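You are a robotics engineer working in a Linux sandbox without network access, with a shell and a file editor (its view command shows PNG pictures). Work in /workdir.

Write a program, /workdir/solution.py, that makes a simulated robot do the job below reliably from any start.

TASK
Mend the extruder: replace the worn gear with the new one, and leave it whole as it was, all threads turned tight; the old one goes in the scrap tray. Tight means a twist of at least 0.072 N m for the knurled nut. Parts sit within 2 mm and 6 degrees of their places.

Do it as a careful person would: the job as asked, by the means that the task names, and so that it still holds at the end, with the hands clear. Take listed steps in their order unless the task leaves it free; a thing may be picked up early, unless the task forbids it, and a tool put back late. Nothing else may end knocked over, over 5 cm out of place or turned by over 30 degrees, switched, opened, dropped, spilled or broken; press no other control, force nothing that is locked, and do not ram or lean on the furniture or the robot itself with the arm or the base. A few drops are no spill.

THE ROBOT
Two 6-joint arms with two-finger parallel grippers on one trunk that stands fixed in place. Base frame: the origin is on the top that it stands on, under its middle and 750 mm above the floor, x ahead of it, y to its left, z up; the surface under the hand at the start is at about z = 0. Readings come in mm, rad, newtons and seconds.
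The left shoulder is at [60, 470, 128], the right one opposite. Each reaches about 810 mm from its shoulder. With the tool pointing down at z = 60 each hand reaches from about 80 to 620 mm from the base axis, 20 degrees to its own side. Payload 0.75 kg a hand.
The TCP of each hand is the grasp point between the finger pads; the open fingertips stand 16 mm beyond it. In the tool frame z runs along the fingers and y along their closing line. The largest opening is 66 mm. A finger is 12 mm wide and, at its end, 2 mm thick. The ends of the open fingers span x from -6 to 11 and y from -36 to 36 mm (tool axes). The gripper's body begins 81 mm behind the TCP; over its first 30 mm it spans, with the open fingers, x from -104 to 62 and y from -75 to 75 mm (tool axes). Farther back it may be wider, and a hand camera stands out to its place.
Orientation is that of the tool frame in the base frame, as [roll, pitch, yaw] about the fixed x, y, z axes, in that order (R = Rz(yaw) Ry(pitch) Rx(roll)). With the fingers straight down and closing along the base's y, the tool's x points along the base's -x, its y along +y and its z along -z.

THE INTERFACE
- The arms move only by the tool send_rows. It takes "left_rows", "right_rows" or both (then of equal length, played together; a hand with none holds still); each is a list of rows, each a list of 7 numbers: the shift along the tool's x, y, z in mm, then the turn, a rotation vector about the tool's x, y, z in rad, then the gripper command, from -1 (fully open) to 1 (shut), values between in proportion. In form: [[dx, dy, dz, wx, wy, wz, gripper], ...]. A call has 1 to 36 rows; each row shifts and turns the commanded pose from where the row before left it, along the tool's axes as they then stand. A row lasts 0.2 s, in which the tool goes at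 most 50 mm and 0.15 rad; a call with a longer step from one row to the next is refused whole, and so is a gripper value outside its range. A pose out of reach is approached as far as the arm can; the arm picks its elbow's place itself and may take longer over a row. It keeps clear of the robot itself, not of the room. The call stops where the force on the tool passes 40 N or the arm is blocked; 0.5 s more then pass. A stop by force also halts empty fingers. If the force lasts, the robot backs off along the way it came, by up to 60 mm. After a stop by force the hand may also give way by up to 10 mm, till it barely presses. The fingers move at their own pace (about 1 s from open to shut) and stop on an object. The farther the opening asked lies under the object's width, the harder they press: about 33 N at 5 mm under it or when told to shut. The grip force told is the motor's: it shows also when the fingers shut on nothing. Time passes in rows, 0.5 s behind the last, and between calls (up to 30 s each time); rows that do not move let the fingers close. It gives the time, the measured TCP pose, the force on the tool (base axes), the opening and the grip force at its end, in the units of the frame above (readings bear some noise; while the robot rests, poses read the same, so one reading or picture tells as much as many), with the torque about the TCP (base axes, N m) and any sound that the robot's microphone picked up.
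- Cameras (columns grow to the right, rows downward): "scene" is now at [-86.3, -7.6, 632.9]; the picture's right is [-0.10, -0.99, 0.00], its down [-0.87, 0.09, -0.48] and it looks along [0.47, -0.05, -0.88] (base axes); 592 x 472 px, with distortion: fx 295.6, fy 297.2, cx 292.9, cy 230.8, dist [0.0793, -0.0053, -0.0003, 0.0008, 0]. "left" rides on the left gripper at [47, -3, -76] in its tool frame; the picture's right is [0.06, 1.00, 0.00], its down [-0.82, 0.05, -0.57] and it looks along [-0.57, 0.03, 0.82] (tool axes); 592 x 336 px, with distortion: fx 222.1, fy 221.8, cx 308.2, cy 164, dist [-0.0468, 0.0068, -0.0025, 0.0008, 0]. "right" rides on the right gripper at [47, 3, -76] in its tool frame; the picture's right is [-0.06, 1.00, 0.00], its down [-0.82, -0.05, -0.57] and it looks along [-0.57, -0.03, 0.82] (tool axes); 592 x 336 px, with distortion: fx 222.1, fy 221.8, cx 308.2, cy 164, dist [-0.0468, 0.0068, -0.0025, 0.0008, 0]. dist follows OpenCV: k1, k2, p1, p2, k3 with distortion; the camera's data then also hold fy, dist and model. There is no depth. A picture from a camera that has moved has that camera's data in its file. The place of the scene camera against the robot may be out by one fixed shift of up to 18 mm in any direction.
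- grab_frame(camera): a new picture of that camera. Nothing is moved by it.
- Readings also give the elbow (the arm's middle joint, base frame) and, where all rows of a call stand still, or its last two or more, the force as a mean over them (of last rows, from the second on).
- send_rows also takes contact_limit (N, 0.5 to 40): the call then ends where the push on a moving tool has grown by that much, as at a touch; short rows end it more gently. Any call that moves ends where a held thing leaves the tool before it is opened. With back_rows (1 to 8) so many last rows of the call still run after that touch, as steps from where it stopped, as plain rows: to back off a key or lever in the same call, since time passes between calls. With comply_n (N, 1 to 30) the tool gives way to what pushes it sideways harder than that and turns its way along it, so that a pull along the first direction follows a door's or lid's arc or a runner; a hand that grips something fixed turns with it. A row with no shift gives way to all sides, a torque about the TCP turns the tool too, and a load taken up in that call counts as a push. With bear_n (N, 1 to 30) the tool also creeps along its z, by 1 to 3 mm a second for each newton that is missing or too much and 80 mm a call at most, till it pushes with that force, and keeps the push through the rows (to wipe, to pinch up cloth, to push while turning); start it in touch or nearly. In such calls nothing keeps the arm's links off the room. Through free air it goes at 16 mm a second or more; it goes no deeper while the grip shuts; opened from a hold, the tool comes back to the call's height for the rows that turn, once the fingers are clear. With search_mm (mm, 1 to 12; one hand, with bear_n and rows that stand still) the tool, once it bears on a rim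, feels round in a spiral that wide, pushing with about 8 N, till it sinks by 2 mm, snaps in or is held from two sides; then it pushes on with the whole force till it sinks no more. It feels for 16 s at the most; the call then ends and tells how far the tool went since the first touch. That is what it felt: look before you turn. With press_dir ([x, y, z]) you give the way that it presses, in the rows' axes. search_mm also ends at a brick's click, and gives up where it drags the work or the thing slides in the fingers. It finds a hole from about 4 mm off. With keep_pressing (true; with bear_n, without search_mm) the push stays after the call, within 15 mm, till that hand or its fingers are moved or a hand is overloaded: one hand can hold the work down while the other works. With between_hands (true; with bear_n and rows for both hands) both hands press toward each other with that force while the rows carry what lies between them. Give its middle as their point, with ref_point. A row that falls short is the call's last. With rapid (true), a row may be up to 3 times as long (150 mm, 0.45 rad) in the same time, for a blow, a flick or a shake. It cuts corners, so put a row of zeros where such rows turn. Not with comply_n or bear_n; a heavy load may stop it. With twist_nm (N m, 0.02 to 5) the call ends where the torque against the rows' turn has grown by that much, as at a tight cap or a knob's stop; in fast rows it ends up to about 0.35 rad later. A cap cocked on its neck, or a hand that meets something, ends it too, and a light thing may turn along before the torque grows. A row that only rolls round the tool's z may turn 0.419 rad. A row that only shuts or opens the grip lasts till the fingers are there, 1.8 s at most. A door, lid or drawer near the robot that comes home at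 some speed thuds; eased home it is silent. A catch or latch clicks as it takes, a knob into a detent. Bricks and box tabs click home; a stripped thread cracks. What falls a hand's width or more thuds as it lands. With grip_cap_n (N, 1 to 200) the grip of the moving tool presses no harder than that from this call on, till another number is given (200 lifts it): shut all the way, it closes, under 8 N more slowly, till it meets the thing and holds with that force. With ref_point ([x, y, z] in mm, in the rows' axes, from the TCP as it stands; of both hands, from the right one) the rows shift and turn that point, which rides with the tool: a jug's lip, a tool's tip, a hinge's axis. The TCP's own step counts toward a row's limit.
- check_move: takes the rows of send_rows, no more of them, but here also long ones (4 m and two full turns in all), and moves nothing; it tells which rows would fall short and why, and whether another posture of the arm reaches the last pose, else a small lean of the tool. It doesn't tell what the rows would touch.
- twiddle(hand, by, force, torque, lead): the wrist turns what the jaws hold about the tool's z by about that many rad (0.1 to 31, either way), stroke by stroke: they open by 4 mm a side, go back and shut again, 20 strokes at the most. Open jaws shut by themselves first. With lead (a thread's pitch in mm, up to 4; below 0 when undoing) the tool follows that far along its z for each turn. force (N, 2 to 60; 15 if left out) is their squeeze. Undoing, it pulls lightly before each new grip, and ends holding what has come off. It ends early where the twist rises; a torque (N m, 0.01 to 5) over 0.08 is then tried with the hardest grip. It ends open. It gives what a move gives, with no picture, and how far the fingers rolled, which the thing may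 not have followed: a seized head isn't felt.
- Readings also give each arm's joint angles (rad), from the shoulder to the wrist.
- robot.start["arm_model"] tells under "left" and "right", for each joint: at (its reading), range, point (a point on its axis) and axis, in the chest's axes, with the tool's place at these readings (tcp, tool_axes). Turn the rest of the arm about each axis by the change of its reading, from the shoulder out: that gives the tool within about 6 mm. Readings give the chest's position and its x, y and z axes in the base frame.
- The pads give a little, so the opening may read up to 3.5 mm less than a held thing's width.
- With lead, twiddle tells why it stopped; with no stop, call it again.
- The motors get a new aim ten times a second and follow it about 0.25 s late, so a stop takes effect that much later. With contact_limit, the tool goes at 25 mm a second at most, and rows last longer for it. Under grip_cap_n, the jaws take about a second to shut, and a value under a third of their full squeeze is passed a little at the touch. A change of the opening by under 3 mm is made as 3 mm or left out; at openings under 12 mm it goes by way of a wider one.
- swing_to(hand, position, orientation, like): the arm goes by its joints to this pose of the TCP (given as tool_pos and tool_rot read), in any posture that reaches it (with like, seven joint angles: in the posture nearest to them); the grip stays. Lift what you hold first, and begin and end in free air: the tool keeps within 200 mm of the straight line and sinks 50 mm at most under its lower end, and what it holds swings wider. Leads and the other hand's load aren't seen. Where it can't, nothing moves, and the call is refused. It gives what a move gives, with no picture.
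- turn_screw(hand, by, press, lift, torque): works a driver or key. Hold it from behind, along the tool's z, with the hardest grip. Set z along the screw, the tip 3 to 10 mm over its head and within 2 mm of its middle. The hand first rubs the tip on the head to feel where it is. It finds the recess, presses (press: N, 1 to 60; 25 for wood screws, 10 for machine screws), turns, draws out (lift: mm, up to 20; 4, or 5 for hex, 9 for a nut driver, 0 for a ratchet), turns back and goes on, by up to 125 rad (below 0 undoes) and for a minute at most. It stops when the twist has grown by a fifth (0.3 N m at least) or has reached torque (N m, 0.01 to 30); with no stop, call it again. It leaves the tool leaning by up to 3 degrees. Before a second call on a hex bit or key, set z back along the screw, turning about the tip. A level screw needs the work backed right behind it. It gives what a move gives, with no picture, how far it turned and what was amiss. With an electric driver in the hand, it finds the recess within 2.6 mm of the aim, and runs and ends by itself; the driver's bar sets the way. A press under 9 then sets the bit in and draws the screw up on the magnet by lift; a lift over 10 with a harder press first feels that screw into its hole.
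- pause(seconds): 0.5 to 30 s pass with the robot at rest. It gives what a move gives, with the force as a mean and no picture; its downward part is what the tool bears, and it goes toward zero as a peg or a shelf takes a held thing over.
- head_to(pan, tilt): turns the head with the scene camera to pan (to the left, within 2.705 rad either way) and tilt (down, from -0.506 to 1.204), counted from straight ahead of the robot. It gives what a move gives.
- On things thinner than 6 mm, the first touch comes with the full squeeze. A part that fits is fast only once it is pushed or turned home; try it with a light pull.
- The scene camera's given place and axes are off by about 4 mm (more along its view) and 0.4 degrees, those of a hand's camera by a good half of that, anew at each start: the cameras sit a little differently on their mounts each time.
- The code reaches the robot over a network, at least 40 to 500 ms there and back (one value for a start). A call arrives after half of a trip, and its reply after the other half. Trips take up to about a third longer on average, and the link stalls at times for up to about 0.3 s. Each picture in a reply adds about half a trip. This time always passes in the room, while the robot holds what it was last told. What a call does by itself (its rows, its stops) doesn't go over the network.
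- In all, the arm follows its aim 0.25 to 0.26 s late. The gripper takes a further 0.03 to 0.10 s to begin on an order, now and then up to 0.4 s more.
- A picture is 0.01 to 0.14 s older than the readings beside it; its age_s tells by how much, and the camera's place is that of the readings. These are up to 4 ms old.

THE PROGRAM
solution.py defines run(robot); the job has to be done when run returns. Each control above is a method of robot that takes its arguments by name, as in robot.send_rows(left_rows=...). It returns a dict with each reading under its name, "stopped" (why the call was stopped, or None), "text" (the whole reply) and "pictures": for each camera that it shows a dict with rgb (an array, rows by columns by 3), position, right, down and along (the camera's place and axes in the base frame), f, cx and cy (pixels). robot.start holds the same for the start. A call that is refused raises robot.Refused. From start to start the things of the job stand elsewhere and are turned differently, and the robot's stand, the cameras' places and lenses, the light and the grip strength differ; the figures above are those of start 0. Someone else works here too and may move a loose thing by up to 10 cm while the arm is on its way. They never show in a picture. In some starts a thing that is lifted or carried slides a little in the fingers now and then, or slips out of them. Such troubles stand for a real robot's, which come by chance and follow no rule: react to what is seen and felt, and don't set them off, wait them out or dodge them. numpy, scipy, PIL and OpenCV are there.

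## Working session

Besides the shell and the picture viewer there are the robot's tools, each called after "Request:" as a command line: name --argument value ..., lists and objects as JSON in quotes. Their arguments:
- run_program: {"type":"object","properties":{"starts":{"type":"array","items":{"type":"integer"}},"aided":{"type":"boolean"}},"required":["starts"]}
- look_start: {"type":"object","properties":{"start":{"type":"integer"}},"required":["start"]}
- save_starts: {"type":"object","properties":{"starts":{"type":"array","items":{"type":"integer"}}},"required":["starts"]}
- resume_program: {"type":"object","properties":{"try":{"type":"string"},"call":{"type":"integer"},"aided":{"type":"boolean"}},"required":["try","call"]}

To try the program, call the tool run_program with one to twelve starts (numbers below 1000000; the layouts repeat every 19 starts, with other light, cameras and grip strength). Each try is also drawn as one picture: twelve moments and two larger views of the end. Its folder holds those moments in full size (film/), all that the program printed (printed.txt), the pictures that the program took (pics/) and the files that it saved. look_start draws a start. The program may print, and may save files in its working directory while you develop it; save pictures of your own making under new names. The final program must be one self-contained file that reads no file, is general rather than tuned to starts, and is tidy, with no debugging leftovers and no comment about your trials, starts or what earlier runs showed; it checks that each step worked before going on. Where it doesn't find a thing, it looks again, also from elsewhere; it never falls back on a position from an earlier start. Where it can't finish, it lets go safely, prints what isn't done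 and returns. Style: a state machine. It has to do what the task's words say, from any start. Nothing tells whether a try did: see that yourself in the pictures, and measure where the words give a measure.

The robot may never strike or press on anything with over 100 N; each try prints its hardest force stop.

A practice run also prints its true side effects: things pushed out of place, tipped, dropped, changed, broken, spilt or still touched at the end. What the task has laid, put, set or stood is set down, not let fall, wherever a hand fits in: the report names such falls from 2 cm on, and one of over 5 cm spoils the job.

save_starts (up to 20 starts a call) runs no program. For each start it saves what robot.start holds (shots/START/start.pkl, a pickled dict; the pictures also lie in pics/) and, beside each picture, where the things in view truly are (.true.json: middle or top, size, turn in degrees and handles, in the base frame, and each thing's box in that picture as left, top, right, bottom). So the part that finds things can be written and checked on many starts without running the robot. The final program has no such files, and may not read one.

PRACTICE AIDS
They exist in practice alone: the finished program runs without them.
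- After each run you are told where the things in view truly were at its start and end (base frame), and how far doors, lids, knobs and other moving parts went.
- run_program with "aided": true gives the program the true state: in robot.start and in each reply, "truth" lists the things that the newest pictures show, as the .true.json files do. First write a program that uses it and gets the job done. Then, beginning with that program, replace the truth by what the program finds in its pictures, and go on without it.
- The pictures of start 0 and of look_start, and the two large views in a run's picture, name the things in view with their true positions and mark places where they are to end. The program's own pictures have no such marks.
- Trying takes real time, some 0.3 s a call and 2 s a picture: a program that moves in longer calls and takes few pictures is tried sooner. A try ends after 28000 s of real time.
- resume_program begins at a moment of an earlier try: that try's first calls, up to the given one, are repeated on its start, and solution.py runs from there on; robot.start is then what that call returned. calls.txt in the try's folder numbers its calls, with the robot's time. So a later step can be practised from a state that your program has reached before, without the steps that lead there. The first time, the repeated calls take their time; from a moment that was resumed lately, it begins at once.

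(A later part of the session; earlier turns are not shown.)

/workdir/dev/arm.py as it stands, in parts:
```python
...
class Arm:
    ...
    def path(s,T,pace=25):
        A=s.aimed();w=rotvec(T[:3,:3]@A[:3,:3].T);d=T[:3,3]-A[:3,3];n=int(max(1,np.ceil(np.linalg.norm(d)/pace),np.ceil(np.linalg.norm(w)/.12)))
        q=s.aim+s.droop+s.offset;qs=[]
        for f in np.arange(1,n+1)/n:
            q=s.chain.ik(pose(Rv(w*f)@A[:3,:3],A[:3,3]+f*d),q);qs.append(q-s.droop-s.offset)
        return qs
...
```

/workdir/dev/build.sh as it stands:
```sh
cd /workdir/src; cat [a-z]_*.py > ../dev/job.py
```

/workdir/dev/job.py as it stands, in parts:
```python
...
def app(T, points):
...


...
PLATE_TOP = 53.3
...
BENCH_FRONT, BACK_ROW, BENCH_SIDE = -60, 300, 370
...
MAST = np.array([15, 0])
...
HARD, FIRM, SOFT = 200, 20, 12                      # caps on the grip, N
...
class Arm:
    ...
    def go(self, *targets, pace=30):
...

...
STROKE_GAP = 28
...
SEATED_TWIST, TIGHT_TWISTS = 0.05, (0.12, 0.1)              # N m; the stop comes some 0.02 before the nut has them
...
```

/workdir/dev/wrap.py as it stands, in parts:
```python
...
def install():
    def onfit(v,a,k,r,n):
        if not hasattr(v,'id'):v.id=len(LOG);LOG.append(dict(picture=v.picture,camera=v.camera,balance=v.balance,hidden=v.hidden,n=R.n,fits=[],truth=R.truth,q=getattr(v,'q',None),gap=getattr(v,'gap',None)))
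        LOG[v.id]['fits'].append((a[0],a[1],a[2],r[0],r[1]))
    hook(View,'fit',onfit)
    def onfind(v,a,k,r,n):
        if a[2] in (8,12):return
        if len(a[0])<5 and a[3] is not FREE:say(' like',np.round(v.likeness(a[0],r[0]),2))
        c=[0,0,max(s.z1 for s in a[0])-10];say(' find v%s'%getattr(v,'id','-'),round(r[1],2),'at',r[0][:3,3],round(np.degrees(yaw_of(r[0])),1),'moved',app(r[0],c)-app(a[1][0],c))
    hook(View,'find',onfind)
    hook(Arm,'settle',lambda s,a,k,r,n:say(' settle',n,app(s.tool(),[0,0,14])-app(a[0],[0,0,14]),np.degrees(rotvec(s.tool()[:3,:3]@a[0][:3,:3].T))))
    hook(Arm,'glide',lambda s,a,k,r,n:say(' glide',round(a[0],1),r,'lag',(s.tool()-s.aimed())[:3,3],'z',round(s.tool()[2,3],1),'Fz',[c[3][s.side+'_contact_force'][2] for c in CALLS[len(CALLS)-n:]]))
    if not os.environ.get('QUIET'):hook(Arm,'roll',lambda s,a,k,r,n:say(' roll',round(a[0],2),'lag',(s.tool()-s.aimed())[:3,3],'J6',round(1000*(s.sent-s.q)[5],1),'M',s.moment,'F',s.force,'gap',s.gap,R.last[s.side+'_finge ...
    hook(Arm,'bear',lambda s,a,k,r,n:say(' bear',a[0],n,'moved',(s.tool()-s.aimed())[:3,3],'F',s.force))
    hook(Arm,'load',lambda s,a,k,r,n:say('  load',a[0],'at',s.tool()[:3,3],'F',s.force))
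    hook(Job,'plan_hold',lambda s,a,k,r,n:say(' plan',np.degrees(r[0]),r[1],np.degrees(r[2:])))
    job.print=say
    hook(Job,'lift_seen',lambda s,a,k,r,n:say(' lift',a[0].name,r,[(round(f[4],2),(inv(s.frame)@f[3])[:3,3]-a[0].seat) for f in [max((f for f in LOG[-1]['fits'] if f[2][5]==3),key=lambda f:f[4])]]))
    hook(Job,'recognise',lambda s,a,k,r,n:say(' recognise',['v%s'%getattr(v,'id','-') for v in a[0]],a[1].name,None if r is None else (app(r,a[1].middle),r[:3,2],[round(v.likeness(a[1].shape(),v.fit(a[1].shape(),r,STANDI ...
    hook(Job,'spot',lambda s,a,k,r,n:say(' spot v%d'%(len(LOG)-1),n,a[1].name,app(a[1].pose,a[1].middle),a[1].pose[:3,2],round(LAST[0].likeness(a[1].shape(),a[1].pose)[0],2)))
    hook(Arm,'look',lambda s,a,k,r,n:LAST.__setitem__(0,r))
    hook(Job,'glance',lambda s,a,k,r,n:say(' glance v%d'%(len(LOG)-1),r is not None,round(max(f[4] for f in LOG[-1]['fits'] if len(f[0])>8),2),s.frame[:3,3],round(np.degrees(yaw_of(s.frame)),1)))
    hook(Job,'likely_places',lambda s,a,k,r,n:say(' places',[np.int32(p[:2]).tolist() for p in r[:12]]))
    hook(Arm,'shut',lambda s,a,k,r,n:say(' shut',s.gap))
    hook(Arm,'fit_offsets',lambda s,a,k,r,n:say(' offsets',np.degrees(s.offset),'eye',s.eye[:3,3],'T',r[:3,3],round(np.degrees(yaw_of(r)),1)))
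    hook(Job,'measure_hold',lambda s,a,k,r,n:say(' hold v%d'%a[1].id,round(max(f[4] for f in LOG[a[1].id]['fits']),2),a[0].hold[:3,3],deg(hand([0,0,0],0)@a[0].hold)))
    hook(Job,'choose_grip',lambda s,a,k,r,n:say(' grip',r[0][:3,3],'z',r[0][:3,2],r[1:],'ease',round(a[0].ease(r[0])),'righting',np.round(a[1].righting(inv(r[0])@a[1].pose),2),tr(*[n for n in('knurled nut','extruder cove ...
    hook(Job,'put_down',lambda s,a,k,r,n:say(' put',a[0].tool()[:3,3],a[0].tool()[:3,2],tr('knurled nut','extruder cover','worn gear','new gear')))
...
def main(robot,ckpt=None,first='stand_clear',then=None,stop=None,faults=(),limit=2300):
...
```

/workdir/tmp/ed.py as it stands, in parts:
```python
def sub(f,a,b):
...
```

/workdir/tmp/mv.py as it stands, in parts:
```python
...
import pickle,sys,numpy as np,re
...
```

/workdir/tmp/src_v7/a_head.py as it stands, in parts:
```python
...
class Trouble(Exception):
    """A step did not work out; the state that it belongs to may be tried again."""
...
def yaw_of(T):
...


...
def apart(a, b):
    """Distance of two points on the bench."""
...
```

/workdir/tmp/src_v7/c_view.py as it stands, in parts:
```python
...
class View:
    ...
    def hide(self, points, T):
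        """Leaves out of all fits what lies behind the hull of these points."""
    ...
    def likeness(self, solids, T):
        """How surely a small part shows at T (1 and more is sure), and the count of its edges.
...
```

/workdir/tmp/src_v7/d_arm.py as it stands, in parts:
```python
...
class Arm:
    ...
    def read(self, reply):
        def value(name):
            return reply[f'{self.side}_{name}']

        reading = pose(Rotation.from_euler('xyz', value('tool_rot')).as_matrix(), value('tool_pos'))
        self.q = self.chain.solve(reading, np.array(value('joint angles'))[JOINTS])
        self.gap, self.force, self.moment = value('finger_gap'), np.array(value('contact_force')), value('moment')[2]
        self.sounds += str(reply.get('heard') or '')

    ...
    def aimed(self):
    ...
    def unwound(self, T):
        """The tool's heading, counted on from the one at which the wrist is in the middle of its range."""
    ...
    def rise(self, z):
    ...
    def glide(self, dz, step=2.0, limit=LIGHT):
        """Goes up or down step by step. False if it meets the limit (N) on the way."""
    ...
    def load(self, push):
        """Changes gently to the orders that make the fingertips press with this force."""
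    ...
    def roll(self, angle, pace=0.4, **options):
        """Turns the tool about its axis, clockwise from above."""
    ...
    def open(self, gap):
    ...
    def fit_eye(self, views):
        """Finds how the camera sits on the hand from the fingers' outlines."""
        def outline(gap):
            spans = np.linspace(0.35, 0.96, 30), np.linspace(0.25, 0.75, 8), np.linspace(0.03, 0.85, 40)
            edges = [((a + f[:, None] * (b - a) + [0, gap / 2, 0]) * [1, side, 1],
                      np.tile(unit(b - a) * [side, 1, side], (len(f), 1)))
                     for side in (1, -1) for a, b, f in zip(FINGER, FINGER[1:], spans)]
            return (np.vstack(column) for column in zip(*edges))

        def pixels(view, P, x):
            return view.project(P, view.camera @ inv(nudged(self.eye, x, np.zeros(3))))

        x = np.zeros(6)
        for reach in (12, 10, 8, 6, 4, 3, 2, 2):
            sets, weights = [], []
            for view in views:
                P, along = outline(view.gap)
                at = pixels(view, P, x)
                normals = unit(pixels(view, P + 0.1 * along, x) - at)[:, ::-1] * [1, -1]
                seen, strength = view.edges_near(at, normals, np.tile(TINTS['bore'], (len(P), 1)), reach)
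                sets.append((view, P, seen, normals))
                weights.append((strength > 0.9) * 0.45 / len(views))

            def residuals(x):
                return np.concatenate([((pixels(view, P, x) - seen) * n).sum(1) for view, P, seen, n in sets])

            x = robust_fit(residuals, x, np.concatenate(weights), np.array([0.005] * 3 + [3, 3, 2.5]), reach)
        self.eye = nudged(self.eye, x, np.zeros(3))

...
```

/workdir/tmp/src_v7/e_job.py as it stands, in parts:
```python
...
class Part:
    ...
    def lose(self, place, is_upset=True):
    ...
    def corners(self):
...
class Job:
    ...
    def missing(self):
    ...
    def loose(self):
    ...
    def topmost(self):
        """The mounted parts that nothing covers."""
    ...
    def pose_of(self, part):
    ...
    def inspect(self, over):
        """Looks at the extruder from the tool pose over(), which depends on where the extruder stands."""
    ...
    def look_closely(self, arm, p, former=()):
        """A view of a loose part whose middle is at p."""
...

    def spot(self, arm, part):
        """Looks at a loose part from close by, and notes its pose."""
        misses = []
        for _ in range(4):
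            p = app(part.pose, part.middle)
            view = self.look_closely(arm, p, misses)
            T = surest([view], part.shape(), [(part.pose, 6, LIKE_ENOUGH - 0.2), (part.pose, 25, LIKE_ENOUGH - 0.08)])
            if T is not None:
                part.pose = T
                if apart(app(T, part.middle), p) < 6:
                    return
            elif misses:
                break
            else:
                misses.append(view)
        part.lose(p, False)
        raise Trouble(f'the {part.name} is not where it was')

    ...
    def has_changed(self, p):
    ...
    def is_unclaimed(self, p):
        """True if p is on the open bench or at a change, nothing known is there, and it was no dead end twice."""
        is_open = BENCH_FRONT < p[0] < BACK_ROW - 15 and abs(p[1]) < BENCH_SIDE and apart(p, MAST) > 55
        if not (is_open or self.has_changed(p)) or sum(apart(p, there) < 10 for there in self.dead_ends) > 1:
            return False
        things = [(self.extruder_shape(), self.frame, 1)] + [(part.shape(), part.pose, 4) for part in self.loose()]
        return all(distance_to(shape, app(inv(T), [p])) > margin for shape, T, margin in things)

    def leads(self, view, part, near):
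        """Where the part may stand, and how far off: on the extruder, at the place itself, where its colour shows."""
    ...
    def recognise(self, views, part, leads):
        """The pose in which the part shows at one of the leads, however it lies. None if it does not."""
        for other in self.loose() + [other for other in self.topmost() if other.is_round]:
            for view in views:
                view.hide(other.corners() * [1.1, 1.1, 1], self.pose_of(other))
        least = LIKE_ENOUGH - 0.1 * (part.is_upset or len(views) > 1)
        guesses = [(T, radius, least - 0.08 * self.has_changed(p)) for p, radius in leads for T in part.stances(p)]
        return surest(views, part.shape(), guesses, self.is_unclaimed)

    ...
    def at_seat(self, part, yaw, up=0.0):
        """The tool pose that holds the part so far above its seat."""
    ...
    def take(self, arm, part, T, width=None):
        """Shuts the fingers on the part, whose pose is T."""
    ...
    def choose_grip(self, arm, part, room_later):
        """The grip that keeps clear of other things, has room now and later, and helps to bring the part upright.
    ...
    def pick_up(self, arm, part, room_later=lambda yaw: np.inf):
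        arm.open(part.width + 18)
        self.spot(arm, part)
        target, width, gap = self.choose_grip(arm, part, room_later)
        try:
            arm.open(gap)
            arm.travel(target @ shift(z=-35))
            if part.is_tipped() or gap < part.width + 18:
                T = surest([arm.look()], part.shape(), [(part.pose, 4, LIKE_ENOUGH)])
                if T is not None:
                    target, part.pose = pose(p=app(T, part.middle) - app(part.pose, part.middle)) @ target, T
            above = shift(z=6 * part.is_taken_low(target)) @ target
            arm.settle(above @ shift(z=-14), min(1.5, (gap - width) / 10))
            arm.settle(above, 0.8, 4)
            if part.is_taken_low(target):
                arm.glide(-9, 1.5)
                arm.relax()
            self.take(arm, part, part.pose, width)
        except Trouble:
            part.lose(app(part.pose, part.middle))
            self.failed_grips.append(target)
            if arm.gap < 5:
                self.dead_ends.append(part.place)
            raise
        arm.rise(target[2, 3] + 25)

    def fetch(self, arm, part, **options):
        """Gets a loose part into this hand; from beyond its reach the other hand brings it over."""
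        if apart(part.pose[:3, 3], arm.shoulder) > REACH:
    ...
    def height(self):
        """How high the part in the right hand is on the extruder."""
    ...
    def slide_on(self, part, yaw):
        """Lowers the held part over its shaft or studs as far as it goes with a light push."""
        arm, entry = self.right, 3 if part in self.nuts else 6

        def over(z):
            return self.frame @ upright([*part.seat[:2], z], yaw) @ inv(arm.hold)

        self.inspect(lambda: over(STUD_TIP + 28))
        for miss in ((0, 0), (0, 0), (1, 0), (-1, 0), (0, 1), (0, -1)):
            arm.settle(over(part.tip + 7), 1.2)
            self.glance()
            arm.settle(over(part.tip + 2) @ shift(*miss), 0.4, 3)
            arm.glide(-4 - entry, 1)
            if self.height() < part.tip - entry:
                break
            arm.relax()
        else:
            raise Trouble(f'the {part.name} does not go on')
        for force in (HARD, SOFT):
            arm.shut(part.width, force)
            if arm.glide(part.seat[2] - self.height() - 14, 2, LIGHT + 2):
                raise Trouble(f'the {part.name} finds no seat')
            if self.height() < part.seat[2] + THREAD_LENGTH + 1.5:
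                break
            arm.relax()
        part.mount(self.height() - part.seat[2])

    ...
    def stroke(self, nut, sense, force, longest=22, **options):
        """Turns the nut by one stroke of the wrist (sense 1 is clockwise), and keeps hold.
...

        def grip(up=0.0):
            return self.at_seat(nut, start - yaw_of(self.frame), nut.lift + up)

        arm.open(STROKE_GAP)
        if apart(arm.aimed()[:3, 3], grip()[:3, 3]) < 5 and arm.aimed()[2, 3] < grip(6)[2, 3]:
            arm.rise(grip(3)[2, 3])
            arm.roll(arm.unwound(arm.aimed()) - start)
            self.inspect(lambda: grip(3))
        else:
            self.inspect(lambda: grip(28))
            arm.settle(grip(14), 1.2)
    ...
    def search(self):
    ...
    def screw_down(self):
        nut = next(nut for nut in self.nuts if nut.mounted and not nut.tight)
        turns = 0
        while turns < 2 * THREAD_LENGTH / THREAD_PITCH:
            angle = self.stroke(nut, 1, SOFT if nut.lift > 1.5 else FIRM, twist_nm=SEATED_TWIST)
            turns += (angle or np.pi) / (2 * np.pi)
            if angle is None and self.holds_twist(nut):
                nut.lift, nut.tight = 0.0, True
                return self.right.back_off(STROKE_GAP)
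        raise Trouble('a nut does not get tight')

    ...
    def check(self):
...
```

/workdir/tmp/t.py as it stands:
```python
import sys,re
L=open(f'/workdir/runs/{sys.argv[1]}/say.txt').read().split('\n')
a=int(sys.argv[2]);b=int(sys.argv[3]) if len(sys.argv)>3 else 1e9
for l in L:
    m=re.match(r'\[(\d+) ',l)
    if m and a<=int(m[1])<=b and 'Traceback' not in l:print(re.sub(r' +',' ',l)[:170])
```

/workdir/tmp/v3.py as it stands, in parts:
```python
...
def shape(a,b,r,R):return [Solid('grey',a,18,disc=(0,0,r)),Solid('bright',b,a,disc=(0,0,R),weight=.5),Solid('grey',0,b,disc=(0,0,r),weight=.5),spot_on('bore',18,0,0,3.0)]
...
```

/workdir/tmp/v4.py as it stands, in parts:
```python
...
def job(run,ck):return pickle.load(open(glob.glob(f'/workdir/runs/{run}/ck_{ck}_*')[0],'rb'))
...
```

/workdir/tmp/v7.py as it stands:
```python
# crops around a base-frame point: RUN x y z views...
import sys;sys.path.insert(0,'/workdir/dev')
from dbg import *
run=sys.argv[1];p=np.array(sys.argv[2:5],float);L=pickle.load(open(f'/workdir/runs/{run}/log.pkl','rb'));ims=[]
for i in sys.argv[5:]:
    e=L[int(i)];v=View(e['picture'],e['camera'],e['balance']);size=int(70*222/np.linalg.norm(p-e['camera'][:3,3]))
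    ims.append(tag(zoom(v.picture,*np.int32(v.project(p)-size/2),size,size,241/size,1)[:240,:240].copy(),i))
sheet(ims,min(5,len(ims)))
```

```bash
cd /workdir/tmp; python mv.py 044_start88 8 extruder | cut -c1-200; python t.py 044_start88 925 962 | cut -c1-160; echo; python t.py 044_start80 1290 1372 | cut -c1-170 | head -60
```

```text
669 fit_cover extruder [ 2.  0.  0. 12.] send_rows right 5 [205.3, -242.4, 91.4] [-3.101, 0.016, -0.177] 41.4
941 screw_down extruder [-22. -11.   0. -62.] send_rows right 14 [192.9, -229.4, 104.7] [-3.072, -0.051, 1.346] 15.5
945 screw_down extruder [12. 13. 12. -4.] send_rows right 9 [192.1, -227.5, 114.0] [3.095, 0.078, -1.44] 28.1
951 recover extruder [-14.  -5. -11.   0.] send_rows right 3 [192.9, -225.0, 130.9] [3.1, 0.082, -1.438] 28.4
[928 1300s] settle 6 [ 0.92 -0.38 0.02] [-0.13 -0.23 -0.16]
[929 1302s] shut 16.6
[930 1306s] roll 5.53 lag [-0.2 0.06 -0.26] J6 16.4 M 0.04 F [ 1.1 1.2 -0.6] gap 16.6 9.9
[933 1312s] roll -5.53 lag [0.52 0.69 2.44] J6 -11.2 M -0.07 F [ 0.1 0.9 -1.5] gap 27.4 0.0
[936 1313s] glance v103 True 0.79 [ 208.4 -253.43 0.02] -97.4
[939 1318s] settle 3 [-0.1 0.79 -0.66] [ 0.2 -0.08 0.24]
[940 1319s] shut 16.6
[941 1324s] STOPPED stopped in row 14 (right hand): the torque grew by the amount asked; the commanded pose is now the measured one
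[942 1325s] roll 5.53 lag [0. 0. 0.] J6 0.0 M 0.03 F [-1.1 -0.8 2.9] gap 15.5 17.2
[945 1329s] roll -3.51 lag [-0.7 1.71 5.38] J6 -12.4 M -0.09 F [-3.3 -3.9 2.9] gap 28.1 0.1
[948 1331s] find v104 0.16 at [ 219.7 -259.12 0.39] -59.8 moved [11.26 -5.76 0.39]
[948 1331s] glance v104 False 0.16 [ 208.4 -253.43 0.02] -97.4
[948 1331s] Trouble in screw_down: the extruder is not where it was
[948 1331s] STATE recover [('extruder', [206.0, -247.0, 59.0], -164.0, 18), ('extruder cover', [213.0, -241.0, 89.0], -164.0, 18), ('knurled nut', [225.0, -219.
[949 1333s] load [0. 0. 0.] at [ 195.98 -235.89 112.57] F [-2.5 -3.2 0.9]
[953 1337s] load [0. 0. 0.] at [180.45 331.2 208.6 ] F [ 0.2 -1.4 -1.8]
[957 1340s] find v105 0.48 at [ 172.25 -254.01 0.4 ] -132.3 moved [-36.12 -0.47 0.4 ]
[957 1340s] glance v105 False 0.48 [ 208.4 -253.43 0.02] -97.4
[959 1344s] find v106 0.9 at [ 183.74 -256.3 0.07] -162.5 moved [-0.79 -1.03 0.07]

[1294 2264s] glide -7 False lag [-0.02 0.37 0.11] z 109.1 Fz [1.4, 0.7, 1.8, 3.1, 7.9]
[1295 2265s] load [0. 0. 0.] at [ 33.09 -214.04 109.08] F [-0.2 -0.2 -0.1]
[1296 2266s] settle 1 [ 0.41 -0.63 0.04] [ 0.07 0.14 -0.12]
[1298 2268s] hold v194 0.79 [ 1.77 0.26 20.96] [-0.41 -2.07 -0.01]
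[1298 2268s] glance v194 True 0.83 [ 49.15 -232.41 -0.15] -93.7
[1299 2270s] settle 1 [-0.18 0.2 0.41] [ 0.01 0.07 -0.09]
[1304 2275s] glide -7 False lag [-0.38 0.9 0.38] z 109.1 Fz [1.8, 2.2, -0.6, 6.3, 9.6]
[1305 2276s] load [0. 0. 0.] at [ 33.36 -217.26 109.1 ] F [ 1. -3.4 1.8]
[1306 2278s] settle 1 [ 0.25 0.18 -0.67] [-0.11 0.06 0.11]
[1308 2279s] hold v195 0.8 [ 2.3 0.31 20.15] [-0.42 -1.57 -0.01]
[1308 2279s] glance v195 True 0.82 [ 49.47 -234.76 -0.23] -93.0
[1309 2282s] settle 1 [ 0.08 -0.06 -0.49] [-0.17 -0.17 -0.14]
[1313 2286s] glide -7 False lag [-0.53 0.1 0.31] z 109.2 Fz [2.8, 2.1, 0.1, 9.3]
[1314 2287s] load [0. 0. 0.] at [ 33.48 -220.05 109.18] F [-0.4 0.3 -1.2]
[1316 2290s] settle 2 [-0.11 -1.12 -1.91] [-0.31 0. -0.09]
[1318 2291s] hold v196 0.86 [ 1.72 0.25 20.89] [-0.4 -1.18 -0. ]
[1318 2291s] find v196 0.48 at [ 50.58 -231.68 0.14] -91.9 moved [1.01 3.08 0.13]
[1318 2291s] glance v196 False 0.54 [ 49.47 -234.76 -0.23] -93.0
[1324 2302s] settle 6 [ 0.45 -0.23 0.34] [-0.03 -0.09 -0.1 ]
[1327 2304s] glide -7 False lag [-0.03 0.97 2.51] z 113.1 Fz [1.7, 5.8, 11.5]
[1328 2306s] load [0. 0. 0.] at [ 33.8 -220.83 113.13] F [-0.2 -0.9 -0.4]
[1330 2308s] settle 2 [ 0.46 0.84 -0.29] [ 0.1 -0.08 0.27]
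[1332 2310s] hold v197 0.77 [ 2.16 0.35 20.47] [-0.41 1.63 0.01]
[1332 2310s] glance v197 True 0.82 [ 48.41 -227.72 0.03] -91.0
[1334 2314s] settle 2 [ 0.23 -0.36 -0.44] [-0.26 -0.18 -0.02]
[1339 2319s] glide -7 False lag [-0.55 0.72 0.94] z 109.5 Fz [0.4, 0.9, 0.5, 0.8, 8.5]
[1340 2320s] load [0. 0. 0.] at [ 32.88 -212.89 109.48] F [-0.6 -0.2 -2.4]
[1342 2323s] settle 2 [ 0.61 -0.69 -1.19] [-0.36 -0.03 -0.1 ]
[1344 2324s] hold v198 0.8 [ 2.44 0.33 20.37] [-0.41 2.6 0.01]
[1344 2324s] find v198 0.65 at [ 49.92 -228.24 0.24] -91.3 moved [ 1.51 -0.53 0.24]
[1344 2324s] glance v198 True 0.65 [ 49.92 -228.25 0.24] -91.3
[1348 2332s] settle 4 [-0.27 0.09 0.52] [-0.01 -0.02 -0.23]
[1352 2336s] glide -7 False lag [-0.43 1.7 4.08] z 113.8 Fz [1.2, 2.6, 6.4, 8.8]
[1353 2337s] load [0. 0. 0.] at [ 32.68 -211.85 113.76] F [ 0. -0.3 -2.1]
[1353 2337s] Trouble in fit_nut: the knurled nut does not go on
[1353 2337s] STATE recover [('extruder', [53.0, -227.0, 46.0], -89.0, 0), ('extruder cover', [53.0, -227.0, 77.0], -88.0, 0), ('knurled nut', [39.0, -215.0, 98.0], -136.0
[1354 2338s] load [0. 0. 0.] at [ 32.67 -211.74 114.07] F [ 0.1 0.3 -2.4]
[1356 2340s] load [0. 0. 0.] at [180.88 329.4 208. ] F [-0.1 0.5 -0.6]
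[1360 2345s] hold v199 0.86 [ 2.05 0.23 20.52] [-0.44 2.98 0.01]
[1360 2345s] glance v199 True 0.81 [ 47.89 -223.33 -0.01] -87.9
[1363 2348s] hold v200 0.85 [ 1.91 0.27 20.62] [-0.47 2.62 0.01]
[1363 2348s] glance v200 True 0.83 [ 47.62 -223.77 -0.13] -88.2
[1369 2367s] hold v201 0.9 [ 1.87 0.25 21.26] [-0.48 4.22 0.02]
[1371 2371s] settle 2 [0.44 0.87 0.54] [ 0.05 -0.14 -0.22]
```

```bash
cd /workdir/tmp; python t.py 044_start84 368 520 | cut -c1-190 | head -70
```

```text
[368 586s] lies [('worn gear', [275.0, -26.0, 9.0], 140.0, 0)]
[369 587s] Trouble in take_off_gear: the worn gear has slipped out
[369 587s] STATE recover [('extruder', [197.0, -157.0, 46.0], -124.0, 0), ('extruder cover', [127.0, -264.0, 5.0], -60.0, 0), ('new gear', [228.0, 132.0, 13.0], -85.0, 0)
[370 588s] load [0. 0. 0.] at [ 193.93 -158.68 138.06] F [0.6 1. 0. ]
[372 590s] load [0. 0. 0.] at [183.66 338.56 202.05] F [ 0.4 -1.2 0.8]
[376 593s] glance v43 True 0.91 [ 192.11 -157.08 0.62] -123.3
[376 593s] STATE search [('extruder', [197.0, -157.0, 46.0], -124.0, 0), ('extruder cover', [127.0, -264.0, 5.0], -60.0, 0), ('new gear', [228.0, 132.0, 13.0], -85.0, 0),
[380 602s] glance v44 True 0.93 [ 192.04 -157.03 0.62] -123.4
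[383 608s] glance v45 True 0.87 [ 192.21 -157.18 0.57] -123.3
[386 618s] glance v46 True 0.93 [ 192.15 -156.74 0.9 ] -123.4
[386 618s] lift worn gear None [(0.37, array([-0.07, -0.06, 13.66]))]
[390 626s] places [[270, -24], [193, -159], [199, -227], [259, -135], [124, -177], [184, -86], [161, 197], [278, 177], [129, 245], [124, 264], [271, 327], [143, 219]]
[393 631s] recognise ['v47'] worn gear (array([269.65, -25.33, 8.99]), array([0., 0., 1.]), [np.float64(1.21)])
[402 649s] recognise ['v48', 'v49', 'v50'] worn gear (array([269.71, -26.19, 9.28]), array([0., 0., 1.]), [np.float64(1.25), np.float64(1.05), np.float64(1.33)])
[402 649s] STATE scrap_gear [('extruder', [197.0, -157.0, 46.0], -124.0, 0), ('extruder cover', [127.0, -264.0, 5.0], -60.0, 0), ('new gear', [228.0, 132.0, 13.0], -85.0,
[410 667s] spot v52 6 worn gear [277. -27.76 8.95] [ 0. -0. 1.] 1.09
[410 667s] grip [269.73 -26.8 14.45] z [ 0.5 -0.07 -0.87] (18, 36) ease 16 righting [-0.52 -0. ] [('worn gear', [275.0, -26.0, 9.0], 140.0, 0)]
[414 680s] settle 1 [-1.24 0.48 -1.39] [0.43 0.03 0.05]
[427 698s] Trouble in scrap_gear: the left hand does not get to its place
[427 698s] STATE recover [('extruder', [197.0, -157.0, 46.0], -124.0, 0), ('extruder cover', [127.0, -264.0, 5.0], -60.0, 0), ('new gear', [231.0, 129.0, 13.0], -84.0, 0)
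[428 699s] load [0. 0. 0.] at [ 188.73 -336.31 199.86] F [0.1 1.1 1.1]
[430 701s] load [0. 0. 0.] at [270.78 -27.71 24.74] F [ 0.1 -1.1 3.6]
[437 715s] glance v53 True 0.91 [ 192.16 -157.12 0.36] -123.2
[437 715s] STATE search [('extruder', [197.0, -157.0, 46.0], -124.0, 0), ('extruder cover', [127.0, -264.0, 5.0], -60.0, 0), ('new gear', [230.0, 130.0, 13.0], -84.0, 0),
[441 720s] places [[270, -24], [285, 9], [282, 48], [186, 18], [277, -27], [259, -135], [184, -86], [199, -227], [124, -178], [278, 177], [161, 197], [129, 245]]
[444 726s] recognise ['v54'] worn gear (array([269.2 , -25.31, 8.93]), array([-0., 0., 1.]), [np.float64(1.18)])
[453 744s] recognise ['v55', 'v56', 'v57'] worn gear (array([269.86, -25.92, 9.12]), array([0., 0., 1.]), [np.float64(1.16), np.float64(1.21), np.float64(1.33)])
[453 744s] STATE scrap_gear [('extruder', [197.0, -157.0, 46.0], -124.0, 0), ('extruder cover', [127.0, -264.0, 5.0], -60.0, 0), ('new gear', [230.0, 130.0, 13.0], -84.0,
[461 760s] spot v59 6 worn gear [276.76 -27.7 9.36] [0. 0. 1.] 1.31
[461 760s] grip [269.45 -27.1 14.86] z [ 0.5 -0.04 -0.87] (18, 36) ease 18 righting [-0.52 -0. ] [('worn gear', [275.0, -26.0, 9.0], 140.0, 0)]
[464 771s] settle 1 [ 0.47 0.3 -1.03] [0.33 0.43 0.25]
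[478 791s] Trouble in scrap_gear: the left hand does not get to its place
[478 791s] STATE recover [('extruder', [197.0, -157.0, 46.0], -124.0, 0), ('extruder cover', [127.0, -264.0, 5.0], -60.0, 0), ('new gear', [231.0, 131.0, 13.0], -84.0, 0)
[479 792s] load [0. 0. 0.] at [ 189.51 -337.83 199.04] F [-0.4 1.5 -0.1]
[481 794s] load [0. 0. 0.] at [270.46 -27.49 24.59] F [ 0.6 -2.1 1.2]
[488 807s] glance v60 True 0.93 [ 191.81 -156.77 0.32] -123.2
[488 807s] STATE search [('extruder', [197.0, -157.0, 46.0], -124.0, 0), ('extruder cover', [127.0, -264.0, 5.0], -60.0, 0), ('new gear', [231.0, 132.0, 13.0], -84.0, 0),
[492 813s] places [[270, -24], [285, 27], [189, 9], [180, 90], [276, -27], [259, -135], [184, -86], [199, -227], [124, -178], [161, 197], [278, 177], [129, 245]]
[495 818s] recognise ['v61'] worn gear (array([269.36, -25.17, 8.81]), array([-0., -0., 1.]), [np.float64(0.98)])
[504 836s] recognise ['v62', 'v63', 'v64'] worn gear (array([270.1, -26.3, 8.7]), array([0., 0., 1.]), [np.float64(1.23), np.float64(1.16), np.float64(1.33)])
[504 836s] STATE scrap_gear [('extruder', [197.0, -157.0, 46.0], -124.0, 0), ('extruder cover', [127.0, -264.0, 5.0], -60.0, 0), ('new gear', [231.0, 132.0, 13.0], -84.0,
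[512 852s] spot v66 6 worn gear [277.58 -27.89 8.9 ] [0. 0. 1.] 1.29
[512 852s] grip [275.62 -29.18 17.75] z [ 0.51 0.34 -0.79] (18, 36) ease 10 righting [0.66 0. ] [('worn gear', [275.0, -26.0, 9.0], 140.0, 0)]
[515 858s] settle 1 [ 0.44 -0.42 -0.82] [ 0.1 -0.22 -0.1 ]
[517 862s] settle 2 [-0.24 0.37 -0.62] [0.07 0.16 0.24]
```

```bash
cd /workdir/tmp; cat > sd.py <<'E'
# extruder movement in screw_down strokes: RUNNO...
import pickle,sys,glob,re,numpy as np
for no in sys.argv[1:]:
  for d in sorted(glob.glob(f'/workdir/runs/{no}_*'),key=lambda d:int(d.split('start')[1])):
    C=pickle.load(open(d+'/calls.pkl','rb'));last=None;out=[];cap=None
    for c in C:
        k,r=c[2],c[3]
        if 'grip_cap_n' in k:cap=k['grip_cap_n']
        e=[x for x in r.get('truth') or [] if x['name']=='extruder']
        if e:
            v=np.r_[e[0]['centre'],e[0]['yaw']]
            if 'twist_nm' in k and last is not None and (r['stopped'] or abs(v-last).max()>1.5):
                row=re.search(r'row (\d+)',r['stopped'] or '')
                out.append(f"{ {12:'s',20:'F',200:'H'}[cap]}{row[1] if row else '-'}:{int((v[3]-last[3]+180)%360-180)}")
            last=v
    print(d.split('/')[-1],' '.join(out))
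E
python sd.py 043 044; cat c.py; python c.py 044_start88 938 946 | cut -c1-220
```

```text
043_start65 s-:-3 s-:-3 s-:-1 s-:-2 F3:-1 H15:0 H3:0 F3:0 H6:0 H3:0
043_start66 s-:-2 s-:-2 F14:-1 H3:0 H3:0 s-:-2 s-:-1 F6:0 H4:0 H3:0
043_start67 s-:-2 s-:-2 F14:-1 H6:0 H13:-1 s-:3 F12:-17 H3:0 H3:0
043_start68 s-:2 F14:-4 H3:0 H3:0 F12:1 H3:0 H3:0
043_start69 s-:-2 s-:-1 F3:-1 H3:0 H3:0 s-:2 s-:3 s-:2 F14:-2 H3:0 H3:0
043_start70 s-:-2 F-:-2 F3:0 H14:0 H3:0 s-:1 F3:-1 H3:0 H3:0
043_start71 s-:-2 F3:0 H12:0 H3:0 F3:-2 H6:0 H3:0
043_start72 s-:-2 F7:0 H3:0 H3:0 s-:0 s-:2 F12:-1 H3:0 H2:0
043_start73 s-:-2 F13:-2 H5:0 H3:0 s-:-3 F11:1 H3:0 H3:0
043_start74 s-:-2 F4:-1 H11:0 H6:0 F3:0 H15:0 H3:0
043_start75 s-:-2 s-:-2 F14:-6 H18:0 H3:0 s-:-2 F11:0 H4:0 H3:0
043_start76 s-:1 F13:-3 H3:0 H3:-1 F10:4 H9:0 H3:0
044_start77 F3:0 H9:0 H3:0 F14:1 H8:0 H3:0
044_start78 s-:-2 F4:0 H3:0 H3:0 F14:0 H7:0 H3:0
044_start80 s-:-3 F14:-1 H3:0 H3:0 s-:-2 F13:0 H17:0 H3:0
044_start81 F3:0 H5:0 H3:0 F14:2 H14:0 H3:0
044_start82 s-:-3 F3:0 H13:0 H3:0 F3:0 H4:0 H3:0
044_start83 F13:-1 H6:0 H3:0 F11:-3 H6:0 H3:0
044_start84 F13:0 H4:0 H3:0 F11:0 H3:0 H3:0
044_start85 F13:-1 H4:0 H3:0
044_start86 s-:-2 F14:0 H3:0 H3:0 s-:-2 s-:2 F12:-1 H12:0 H6:0
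044_start87 s-:-2 F-:-2 F4:-1 H8:0 H3:0 s-:-2 F3:0 H4:0 H3:0
044_start88 F14:-2 H3:0 H3:0 F14:-62 F2:0 H3:0 H3:-2
import pickle,sys,numpy as np
C=pickle.load(open(f'/workdir/runs/{sys.argv[1]}/calls.pkl','rb'));s=sys.argv[4] if len(sys.argv)>4 else 'right'
np.set_printoptions(precision=2,suppress=True,linewidth=200)
for c in C:
    r=c[3]
    if int(sys.argv[2])<=c[0]<=int(sys.argv[3]) and 'time' in r:
        rows=np.array(c[2].get(s+'_rows',[[0]*7]))
        print(c[0],len(c[2].get(s+'_rows',[])),'d',rows[:,:3].sum(0).round(1),np.round(r[s+'_tool_pos'],1),'F',np.round(r[s+'_contact_force']),'gap',r[s+'_finger_gap'],'q',np.round(r[s+'_joint angles'],2)[[0,1,3,4,5,6]],r['text'][:r['text'].find('time')].strip()[-150:] if 'reach' in r['text'] or 'clear' in r['text'] or r['stopped'] else '')
938 3 d [ 6.   0.4 -5. ] [ 192.  -226.7  105. ] F [-2. -3. -1.] gap 27.4 q [ 1.02 -0.19  2.21  0.09  1.1  -2.76] 
939 3 d [-3.8  1.   0. ] [ 191.5 -226.8  104.9] F [ 2.  3. -0.] gap 27.4 q [ 1.02 -0.2   2.22  0.09  1.09 -2.75] 
940 1 d [0. 0. 0.] [ 192.  -227.4  105. ] F [2. 4. 0.] gap 16.6 q [ 1.01 -0.2   2.22  0.09  1.09 -2.75] 
941 14 d [0. 0. 0.] [ 192.9 -229.4  104.7] F [-0. -0.  3.] gap 15.5 q [ 1.01 -0.2   2.22  0.09  1.1   2.76] 
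942 0 d [0 0 0] [ 192.9 -229.4  104.6] F [-1. -1.  3.] gap 15.5 q [ 1.01 -0.2   2.22  0.09  1.1   2.76] 
943 1 d [0. 0. 0.] [ 193.2 -228.9  104.6] F [-0.  2.  1.] gap 28.4 q [ 1.01 -0.2   2.22  0.09  1.09  2.76] 
944 1 d [  4.7   0.7 -10.7] [ 193.5 -228.1  110.8] F [-0.  1. -2.] gap 28.4 q [ 1.   -0.2   2.2   0.09  1.12  2.76] 
945 9 d [0. 0. 0.] [ 192.1 -227.5  114. ] F [-3. -4.  3.] gap 28.1 q [ 1.01 -0.21  2.2   0.1   1.13 -0.73] 
946 1 d [-2.7  1.1  4.6] [ 193.2 -226.4  114. ] F [-4. -7. 10.] gap 28.1 q [ 1.01 -0.21  2.2   0.09  1.12 -0.73] 
```

```bash
cd /workdir/tmp; cat > nh.py <<'E'
import sys,glob,re
for no in sys.argv[1:]:
  for d in sorted(glob.glob(f'/workdir/runs/{no}_*'),key=lambda d:int(d.split('start')[1])):
    out=[];hz=None;st=None
    for l in open(d+'/say.txt'):
        m=re.search(r'STATE (\w+)',l)
        if m:st=m[1]
        m=re.search(r'hold v\d+ ([\d.]+) \[ *([-\d.]+) +([-\d.]+) +([-\d.]+)',l)
        if m:hz=float(m[4])
        m=re.search(r'glide (-[\d.]+) (\w+) lag.* z ([\d.]+) Fz.*?([-\d.]+)\]',l)
        if m and st=='fit_nut' and float(m[3])>90:out.append(f"{m[1]}{m[2][0]}:{float(m[3])-hz:.1f}")
    print(d.split('/')[-1],' '.join(out))
E
python nh.py 043 044
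```

```text
043_start65 -7F:86.8 -18.6F:86.8 -7F:90.0 -7F:86.5 -18.5F:86.4
043_start66 -7F:86.9 -19.2F:86.9 -7F:86.3 -18.5F:86.3
043_start67 -7T:86.7 -18.2F:86.6 -7F:89.7 -7F:86.9 -18.3F:86.9
043_start68 -7F:86.2 -17.8F:86.1 -7F:86.9 -18.6F:86.9
043_start69 -7T:86.5 -17.9F:86.4 -7T:86.0 -17.4F:85.9
043_start70 -7F:88.7 -7F:88.1 -19.3F:88.0 -7F:87.5 -19.3F:87.4
043_start71 -7T:86.2 -18.0F:86.1 -7T:86.0 -17.8F:86.0
043_start72 -7F:87.2 -18.6F:87.1 -7F:87.1 -18.6F:87.0
043_start73 -7T:85.7 -17.1F:85.7 -7T:89.6 -7T:89.2 -7F:89.7 -7T:85.9 -16.8F:85.9
043_start74 -7F:89.2 -7F:86.5 -17.9F:86.5 -7T:85.2 -16.7F:84.9
043_start75 -7F:87.7 -19.0F:87.5 -7T:86.4 -17.9F:86.3
043_start76 -7T:86.2 -17.8F:86.1 -7T:85.2 -16.5F:85.1
044_start77 -7T:85.8 -17.1F:85.8 -7F:89.1 -7T:85.9 -17.6F:85.9
044_start78 -7F:87.1 -19.0F:87.1 -7F:87.0 -18.7F:87.0
044_start80 -7F:87.4 -19.0F:87.4 -7F:87.8 -7F:88.1 -7F:89.1 -7F:92.2 -7F:89.0 -7F:93.4 -7F:87.6 -19.4F:87.6
044_start81 -7T:86.6 -18.1F:86.5 -7T:86.0 -17.6F:86.0
044_start82 -7F:90.1 -7F:87.0 -18.3F:87.0 -7F:89.3 -7F:89.5 -7F:90.0 -7T:85.7 -17.5F:85.6
044_start83 -7F:86.1 -17.7F:86.1 -7F:89.8 -7T:86.2 -18.0F:86.2
044_start84 -7F:86.9 -18.6F:86.8 -7F:86.0 -17.8F:86.0
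044_start85 -7F:89.2 -7F:86.2 -18.3F:86.2
044_start86 -7F:89.8 -7T:86.5 -18.0F:86.5 -7F:89.8 -7F:85.9 -17.7F:85.9
044_start87 -7F:89.3 -7F:88.9 -7T:85.7 -17.4F:85.7 -7T:85.8 -17.7F:85.8
044_start88 -7T:87.7 -19.2F:87.6 -7F:86.0 -17.8F:86.0
```

```bash
cd /workdir/tmp; cat ed.py; cp -r ../src src_v8_before; python - <<'E'
from ed import *
# look before rolling back
sub('e','''        def grip(up=0.0):
            return self.at_seat(nut, start - yaw_of(self.frame), nut.lift + up)

        arm.open(STROKE_GAP)
        if apart(arm.aimed()[:3, 3], grip()[:3, 3]) < 5 and arm.aimed()[2, 3] < grip(6)[2, 3]:
            arm.rise(grip(3)[2, 3])
            arm.roll(arm.unwound(arm.aimed()) - start)
            self.inspect(lambda: grip(3))
        else:
''','''        def grip(up=0.0, heading=start):
            return self.at_seat(nut, heading - yaw_of(self.frame), nut.lift + up)

        arm.open(STROKE_GAP)
        here = arm.aimed()
        if apart(here[:3, 3], grip()[:3, 3]) < 5 and here[2, 3] < grip(6)[2, 3]:
            self.inspect(lambda: grip(3, yaw_of(here)))
            arm.go(grip(3, yaw_of(here)))
            arm.roll(arm.unwound(arm.aimed()) - start)
        else:
''')
sub('e','''            angle = self.stroke(nut, 1, SOFT if nut.lift > 1.5 else FIRM, twist_nm=SEATED_TWIST)
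''','''            force, pace = (SOFT, 0.4) if nut.lift > 1.5 else (FIRM, 0.16)
            angle = self.stroke(nut, 1, force, pace=pace, twist_nm=SEATED_TWIST)
''')
sub('e','''        for miss in ((0, 0), (0, 0), (1, 0), (-1, 0), (0, 1), (0, -1)):
''','''        for attempt, miss in enumerate(((0, 0), (0, 0), (1, 0), (-1, 0), (0, 1), (0, -1))):
''')
sub('e','''            if self.height() < part.tip - entry:
''','''            if self.height() < part.tip - entry + 0.15 * attempt:
''')
# hide the other parts when spotting
sub('e','''    def spot(self, arm, part):
''','''    def hide_others(self, view, part):
        """Leaves out of the view the known parts that could be taken for this one."""
        for other in self.loose() + [other for other in self.topmost() if other.is_round]:
            if other is not part:
                view.hide(other.corners() * [1.1, 1.1, 1], self.pose_of(other))

    def spot(self, arm, part):
''')
sub('e','''            view = self.look_closely(arm, p, misses)
''','''            view = self.look_closely(arm, p, misses)
            self.hide_others(view, part)
''')
sub('e','''        for other in self.loose() + [other for other in self.topmost() if other.is_round]:
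            for view in views:
                view.hide(other.corners() * [1.1, 1.1, 1], self.pose_of(other))
''','''        for view in views:
            self.hide_others(view, part)
''')
sub('e','''        """True if p is on the open bench or at a change, nothing known is there, and it was no dead end twice."""
        is_open = BENCH_FRONT < p[0] < BACK_ROW - 15 and abs(p[1]) < BENCH_SIDE and apart(p, MAST) > 55
        if not (is_open or self.has_changed(p)) or sum(apart(p, there) < 10 for there in self.dead_ends) > 1:
            return False
''','''        """True if a part can rest at p, nothing known is there, and it was no dead end twice."""
        is_open = BENCH_FRONT < p[0] < BACK_ROW - 15 and abs(p[1]) < BENCH_SIDE and apart(p, MAST) > 55
        can_rest = apart(p, self.frame[:3, 3]) < 27 if p[2] > PLATE_TOP else is_open or self.has_changed(p)
        if not can_rest or sum(apart(p, there) < 10 for there in self.dead_ends) > 1:
            return False
''')
sub('e','''        target, width, gap = self.choose_grip(arm, part, room_later)
        try:
''','''        target, width, gap = self.choose_grip(arm, part, room_later)
        place = app(part.pose, part.middle)
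        try:
''')
sub('e','''            self.take(arm, part, part.pose, width)
        except Trouble:
            part.lose(app(part.pose, part.middle))
            self.failed_grips.append(target)
            if arm.gap < 5:
                self.dead_ends.append(part.place)
            raise
''','''            self.take(arm, part, part.pose, width)
            if not arm.glide(9, 3):
                raise Trouble(f'what was taken for the {part.name} is fast')
        except Trouble:
            arm.part = None
            part.lose(place)
            self.failed_grips.append(target)
            if arm.gap < 5:
                self.dead_ends.append(place)
            raise
''')
sub('d',"self.gap, self.force, self.moment = value('finger_gap'), np.array(value('contact_force')), value('moment')[2]","self.gap, self.force = value('finger_gap'), np.array(value('contact_force'))")
E
cd ..; sed -i "s/'M',s.moment,/'M',R.last[s.side+'_moment'][2],/" dev/wrap.py; sh dev/build.sh; cd tmp; python smoke.py; python - <<'E'
from v4 import *
j=job('044_start85',888);j.changes=[];nut=j.missing()[0];print(nut.place)
for i in (92,101,135):
    v=view('044_start85',i);T=j.recognise([v],nut,j.leads(v,nut,np.array([21,-120,8.])))
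    print(i,None if T is None else (app(T,nut.middle),T[:3,2],v.likeness(nut.shape(),T)))
E
python v7.py 044_start85 74 -140 90 89 90 91 92 135 136 137 138 139 140
```

```text
def sub(f,a,b):
    f='/workdir/src/'+{'a':'a_head','b':'b_shapes','c':'c_view','d':'d_arm','e':'e_job'}[f]+'.py'
    s=open(f).read();assert s.count(a)==1,(f,s.count(a),a);open(f,'w').write(s.replace(a,b))
def between(f,a,b,new):
    f='/workdir/src/'+{'a':'a_head','b':'b_shapes','c':'c_view','d':'d_arm','e':'e_job'}[f]+'.py'
    s=open(f).read();assert s.count(a)==1,(f,s.count(a),a);i=s.index(a);j=s.index(b,i) if b else len(s);open(f,'w').write(s[:i]+new+s[j:])
undefined set()
attrs set()
unused {'run', '__init__'}
long lines []
[  56.47 -126.02  142.09]
92 (array([  72.67, -139.63,   90.55]), array([ 0.83, -0.56, -0.  ]), (np.float64(1.0386511165329089), np.float64(38.0)))
101 None
135 (array([  72.69, -139.9 ,   90.51]), array([ 0.84, -0.54, -0.  ]), (np.float64(0.9354048919604974), np.float64(38.0)))
```

View /workdir/tmp/a.png

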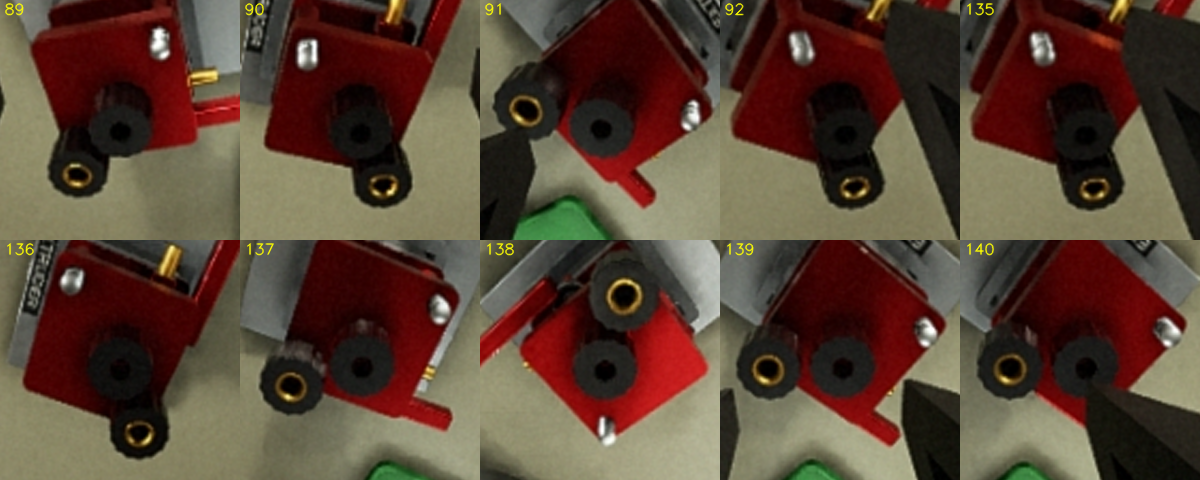

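```bash
cd /workdir
cat > solution.py <<'E'
import sys,os;sys.path.insert(0,'/workdir/dev')
import wrap as W
def run(robot): W.main(robot, ckpt='044_start85/ck_888_search.pkl', first='search', limit=3300)
E
ls runs/044_start85 | grep ck_8
```

```text
ck_81_take_off_nut.pkl
ck_865_fit_nut.pkl
ck_881_recover.pkl
ck_888_search.pkl
```

Request:
resume_program --try "044_start85" --call 888 --aided true

```text
start 85: the program ran to its end; ended at 2232 s after 444 calls; force stops 0; side effects: none; picture: runs/045_start85/film.png
truly, at the start (base frame, mm): extruder middle [83.0, -139.0, 46.0], turned -95.0 degrees; extruder cover middle [83.0, -139.0, 77.0], turned -95.0 degrees; new gear middle [202.0, 48.0, 13.0], turned -92.0 degrees; knurled nut middle [69.0, -123.0, 89.0], turned -95.0 degrees; knurled nut middle [97.0, -156.0, 89.0], turned -95.0 degrees; scrap top [221.0, 174.0, 4.0], turned -69.0 degrees; leaflet middle [376.0, -215.0, 169.0], turned -90.0 degrees; soldering iron middle [325.0, -440.0, 39.0], turned -90.0 degrees; cell charger test button middle [330.0, 440.0, 25.0], slid to -0.0 (shut 0.0, open 3.0); cell charger middle [400.0, 440.0, 17.0], turned -90.0 degrees; iron rest middle [300.0, -440.0, 24.0], turned -90.0 degrees; soldering iron cord middle [306.0, -378.0, 6.0]; bench power supply volts dial middle [399.0, 272.0, 75.0], turned to 0.0 degrees (shut 0.0, open 180.0); reflow hot plate start button middle [252.0, 575.0, 28.0], slid to -0.0 (shut 0.0, open 3.0); bench power supply power switch middle [403.0, 290.0, 28.0], turned to -7.0 degrees (shut -7.0, open 7.0); tip cleaner middle [440.0, -550.0, 20.0], turned -90.0 degrees
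truly, at the end (base frame, mm): extruder middle [71.0, -142.0, 46.0], turned -86.0 degrees; extruder cover middle [70.0, -142.0, 77.0], turned -87.0 degrees; new gear middle [71.0, -142.0, 63.0], turned -164.0 degrees; knurled nut middle [54.0, -127.0, 89.0], turned -48.0 degrees; knurled nut middle [87.0, -156.0, 89.0], turned -13.0 degrees; worn gear middle [221.0, 174.0, 13.0], turned -132.0 degrees; scrap top [222.0, 173.0, 4.0], turned -69.0 degrees; battery cell middle [220.0, 325.0, 9.0], turned 0.0 degrees; battery cell middle [210.0, 290.0, 9.0], turned 0.0 degrees; pasted board middle [225.0, 400.0, 6.0], turned -86.0 degrees; soldering iron middle [325.0, -440.0, 39.0], turned -90.0 degrees; leaflet middle [376.0, -215.0, 169.0], turned -90.0 degrees; test fan middle [319.0, 240.0, 42.0], turned to 0.0 degrees (shut 0.0, open 360.0); soldering iron cord middle [306.0, -378.0, 6.0]; iron rest middle [300.0, -440.0, 24.0], turned -90.0 degrees; cell charger test button middle [330.0, 440.0, 25.0], slid to -0.0 (shut 0.0, open 3.0)
truly, parts that move: cell charger test button slides from 0 (shut) to 3 (open) mm: -0 at the start, -0 to -0 on the way, -0 at the end; bench power supply volts dial turns from 0 (shut) to 180 (open) degrees: 0 at the start, 0 to 0 on the way, 0 at the end; reflow hot plate start button slides from 0 (shut) to 3 (open) mm: -0 at the start, -0 to -0 on the way, -0 at the end; bench power supply power switch turns from -7 (shut) to 7 (open) degrees: -7 at the start, -7 to -7 on the way, -7 at the end; test fan turns from 0 (shut) to 360 (open) degrees: 0 at the start, 0 to 0 on the way, 0 at the end; bench power supply output button slides from 0 (shut) to 3 (open) mm: -0 at the start, -0 to -0 on the way, -0 at the end; insert press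 knob slides from 0 (shut) to 75 (open) mm: -0 at the start, -0 to -0 on the way, -0 at the end; fume extractor power switch turns from -7 (shut) to 7 (open) degrees: -7 at the start, -7 to -7 on the way, -7 at the end
```

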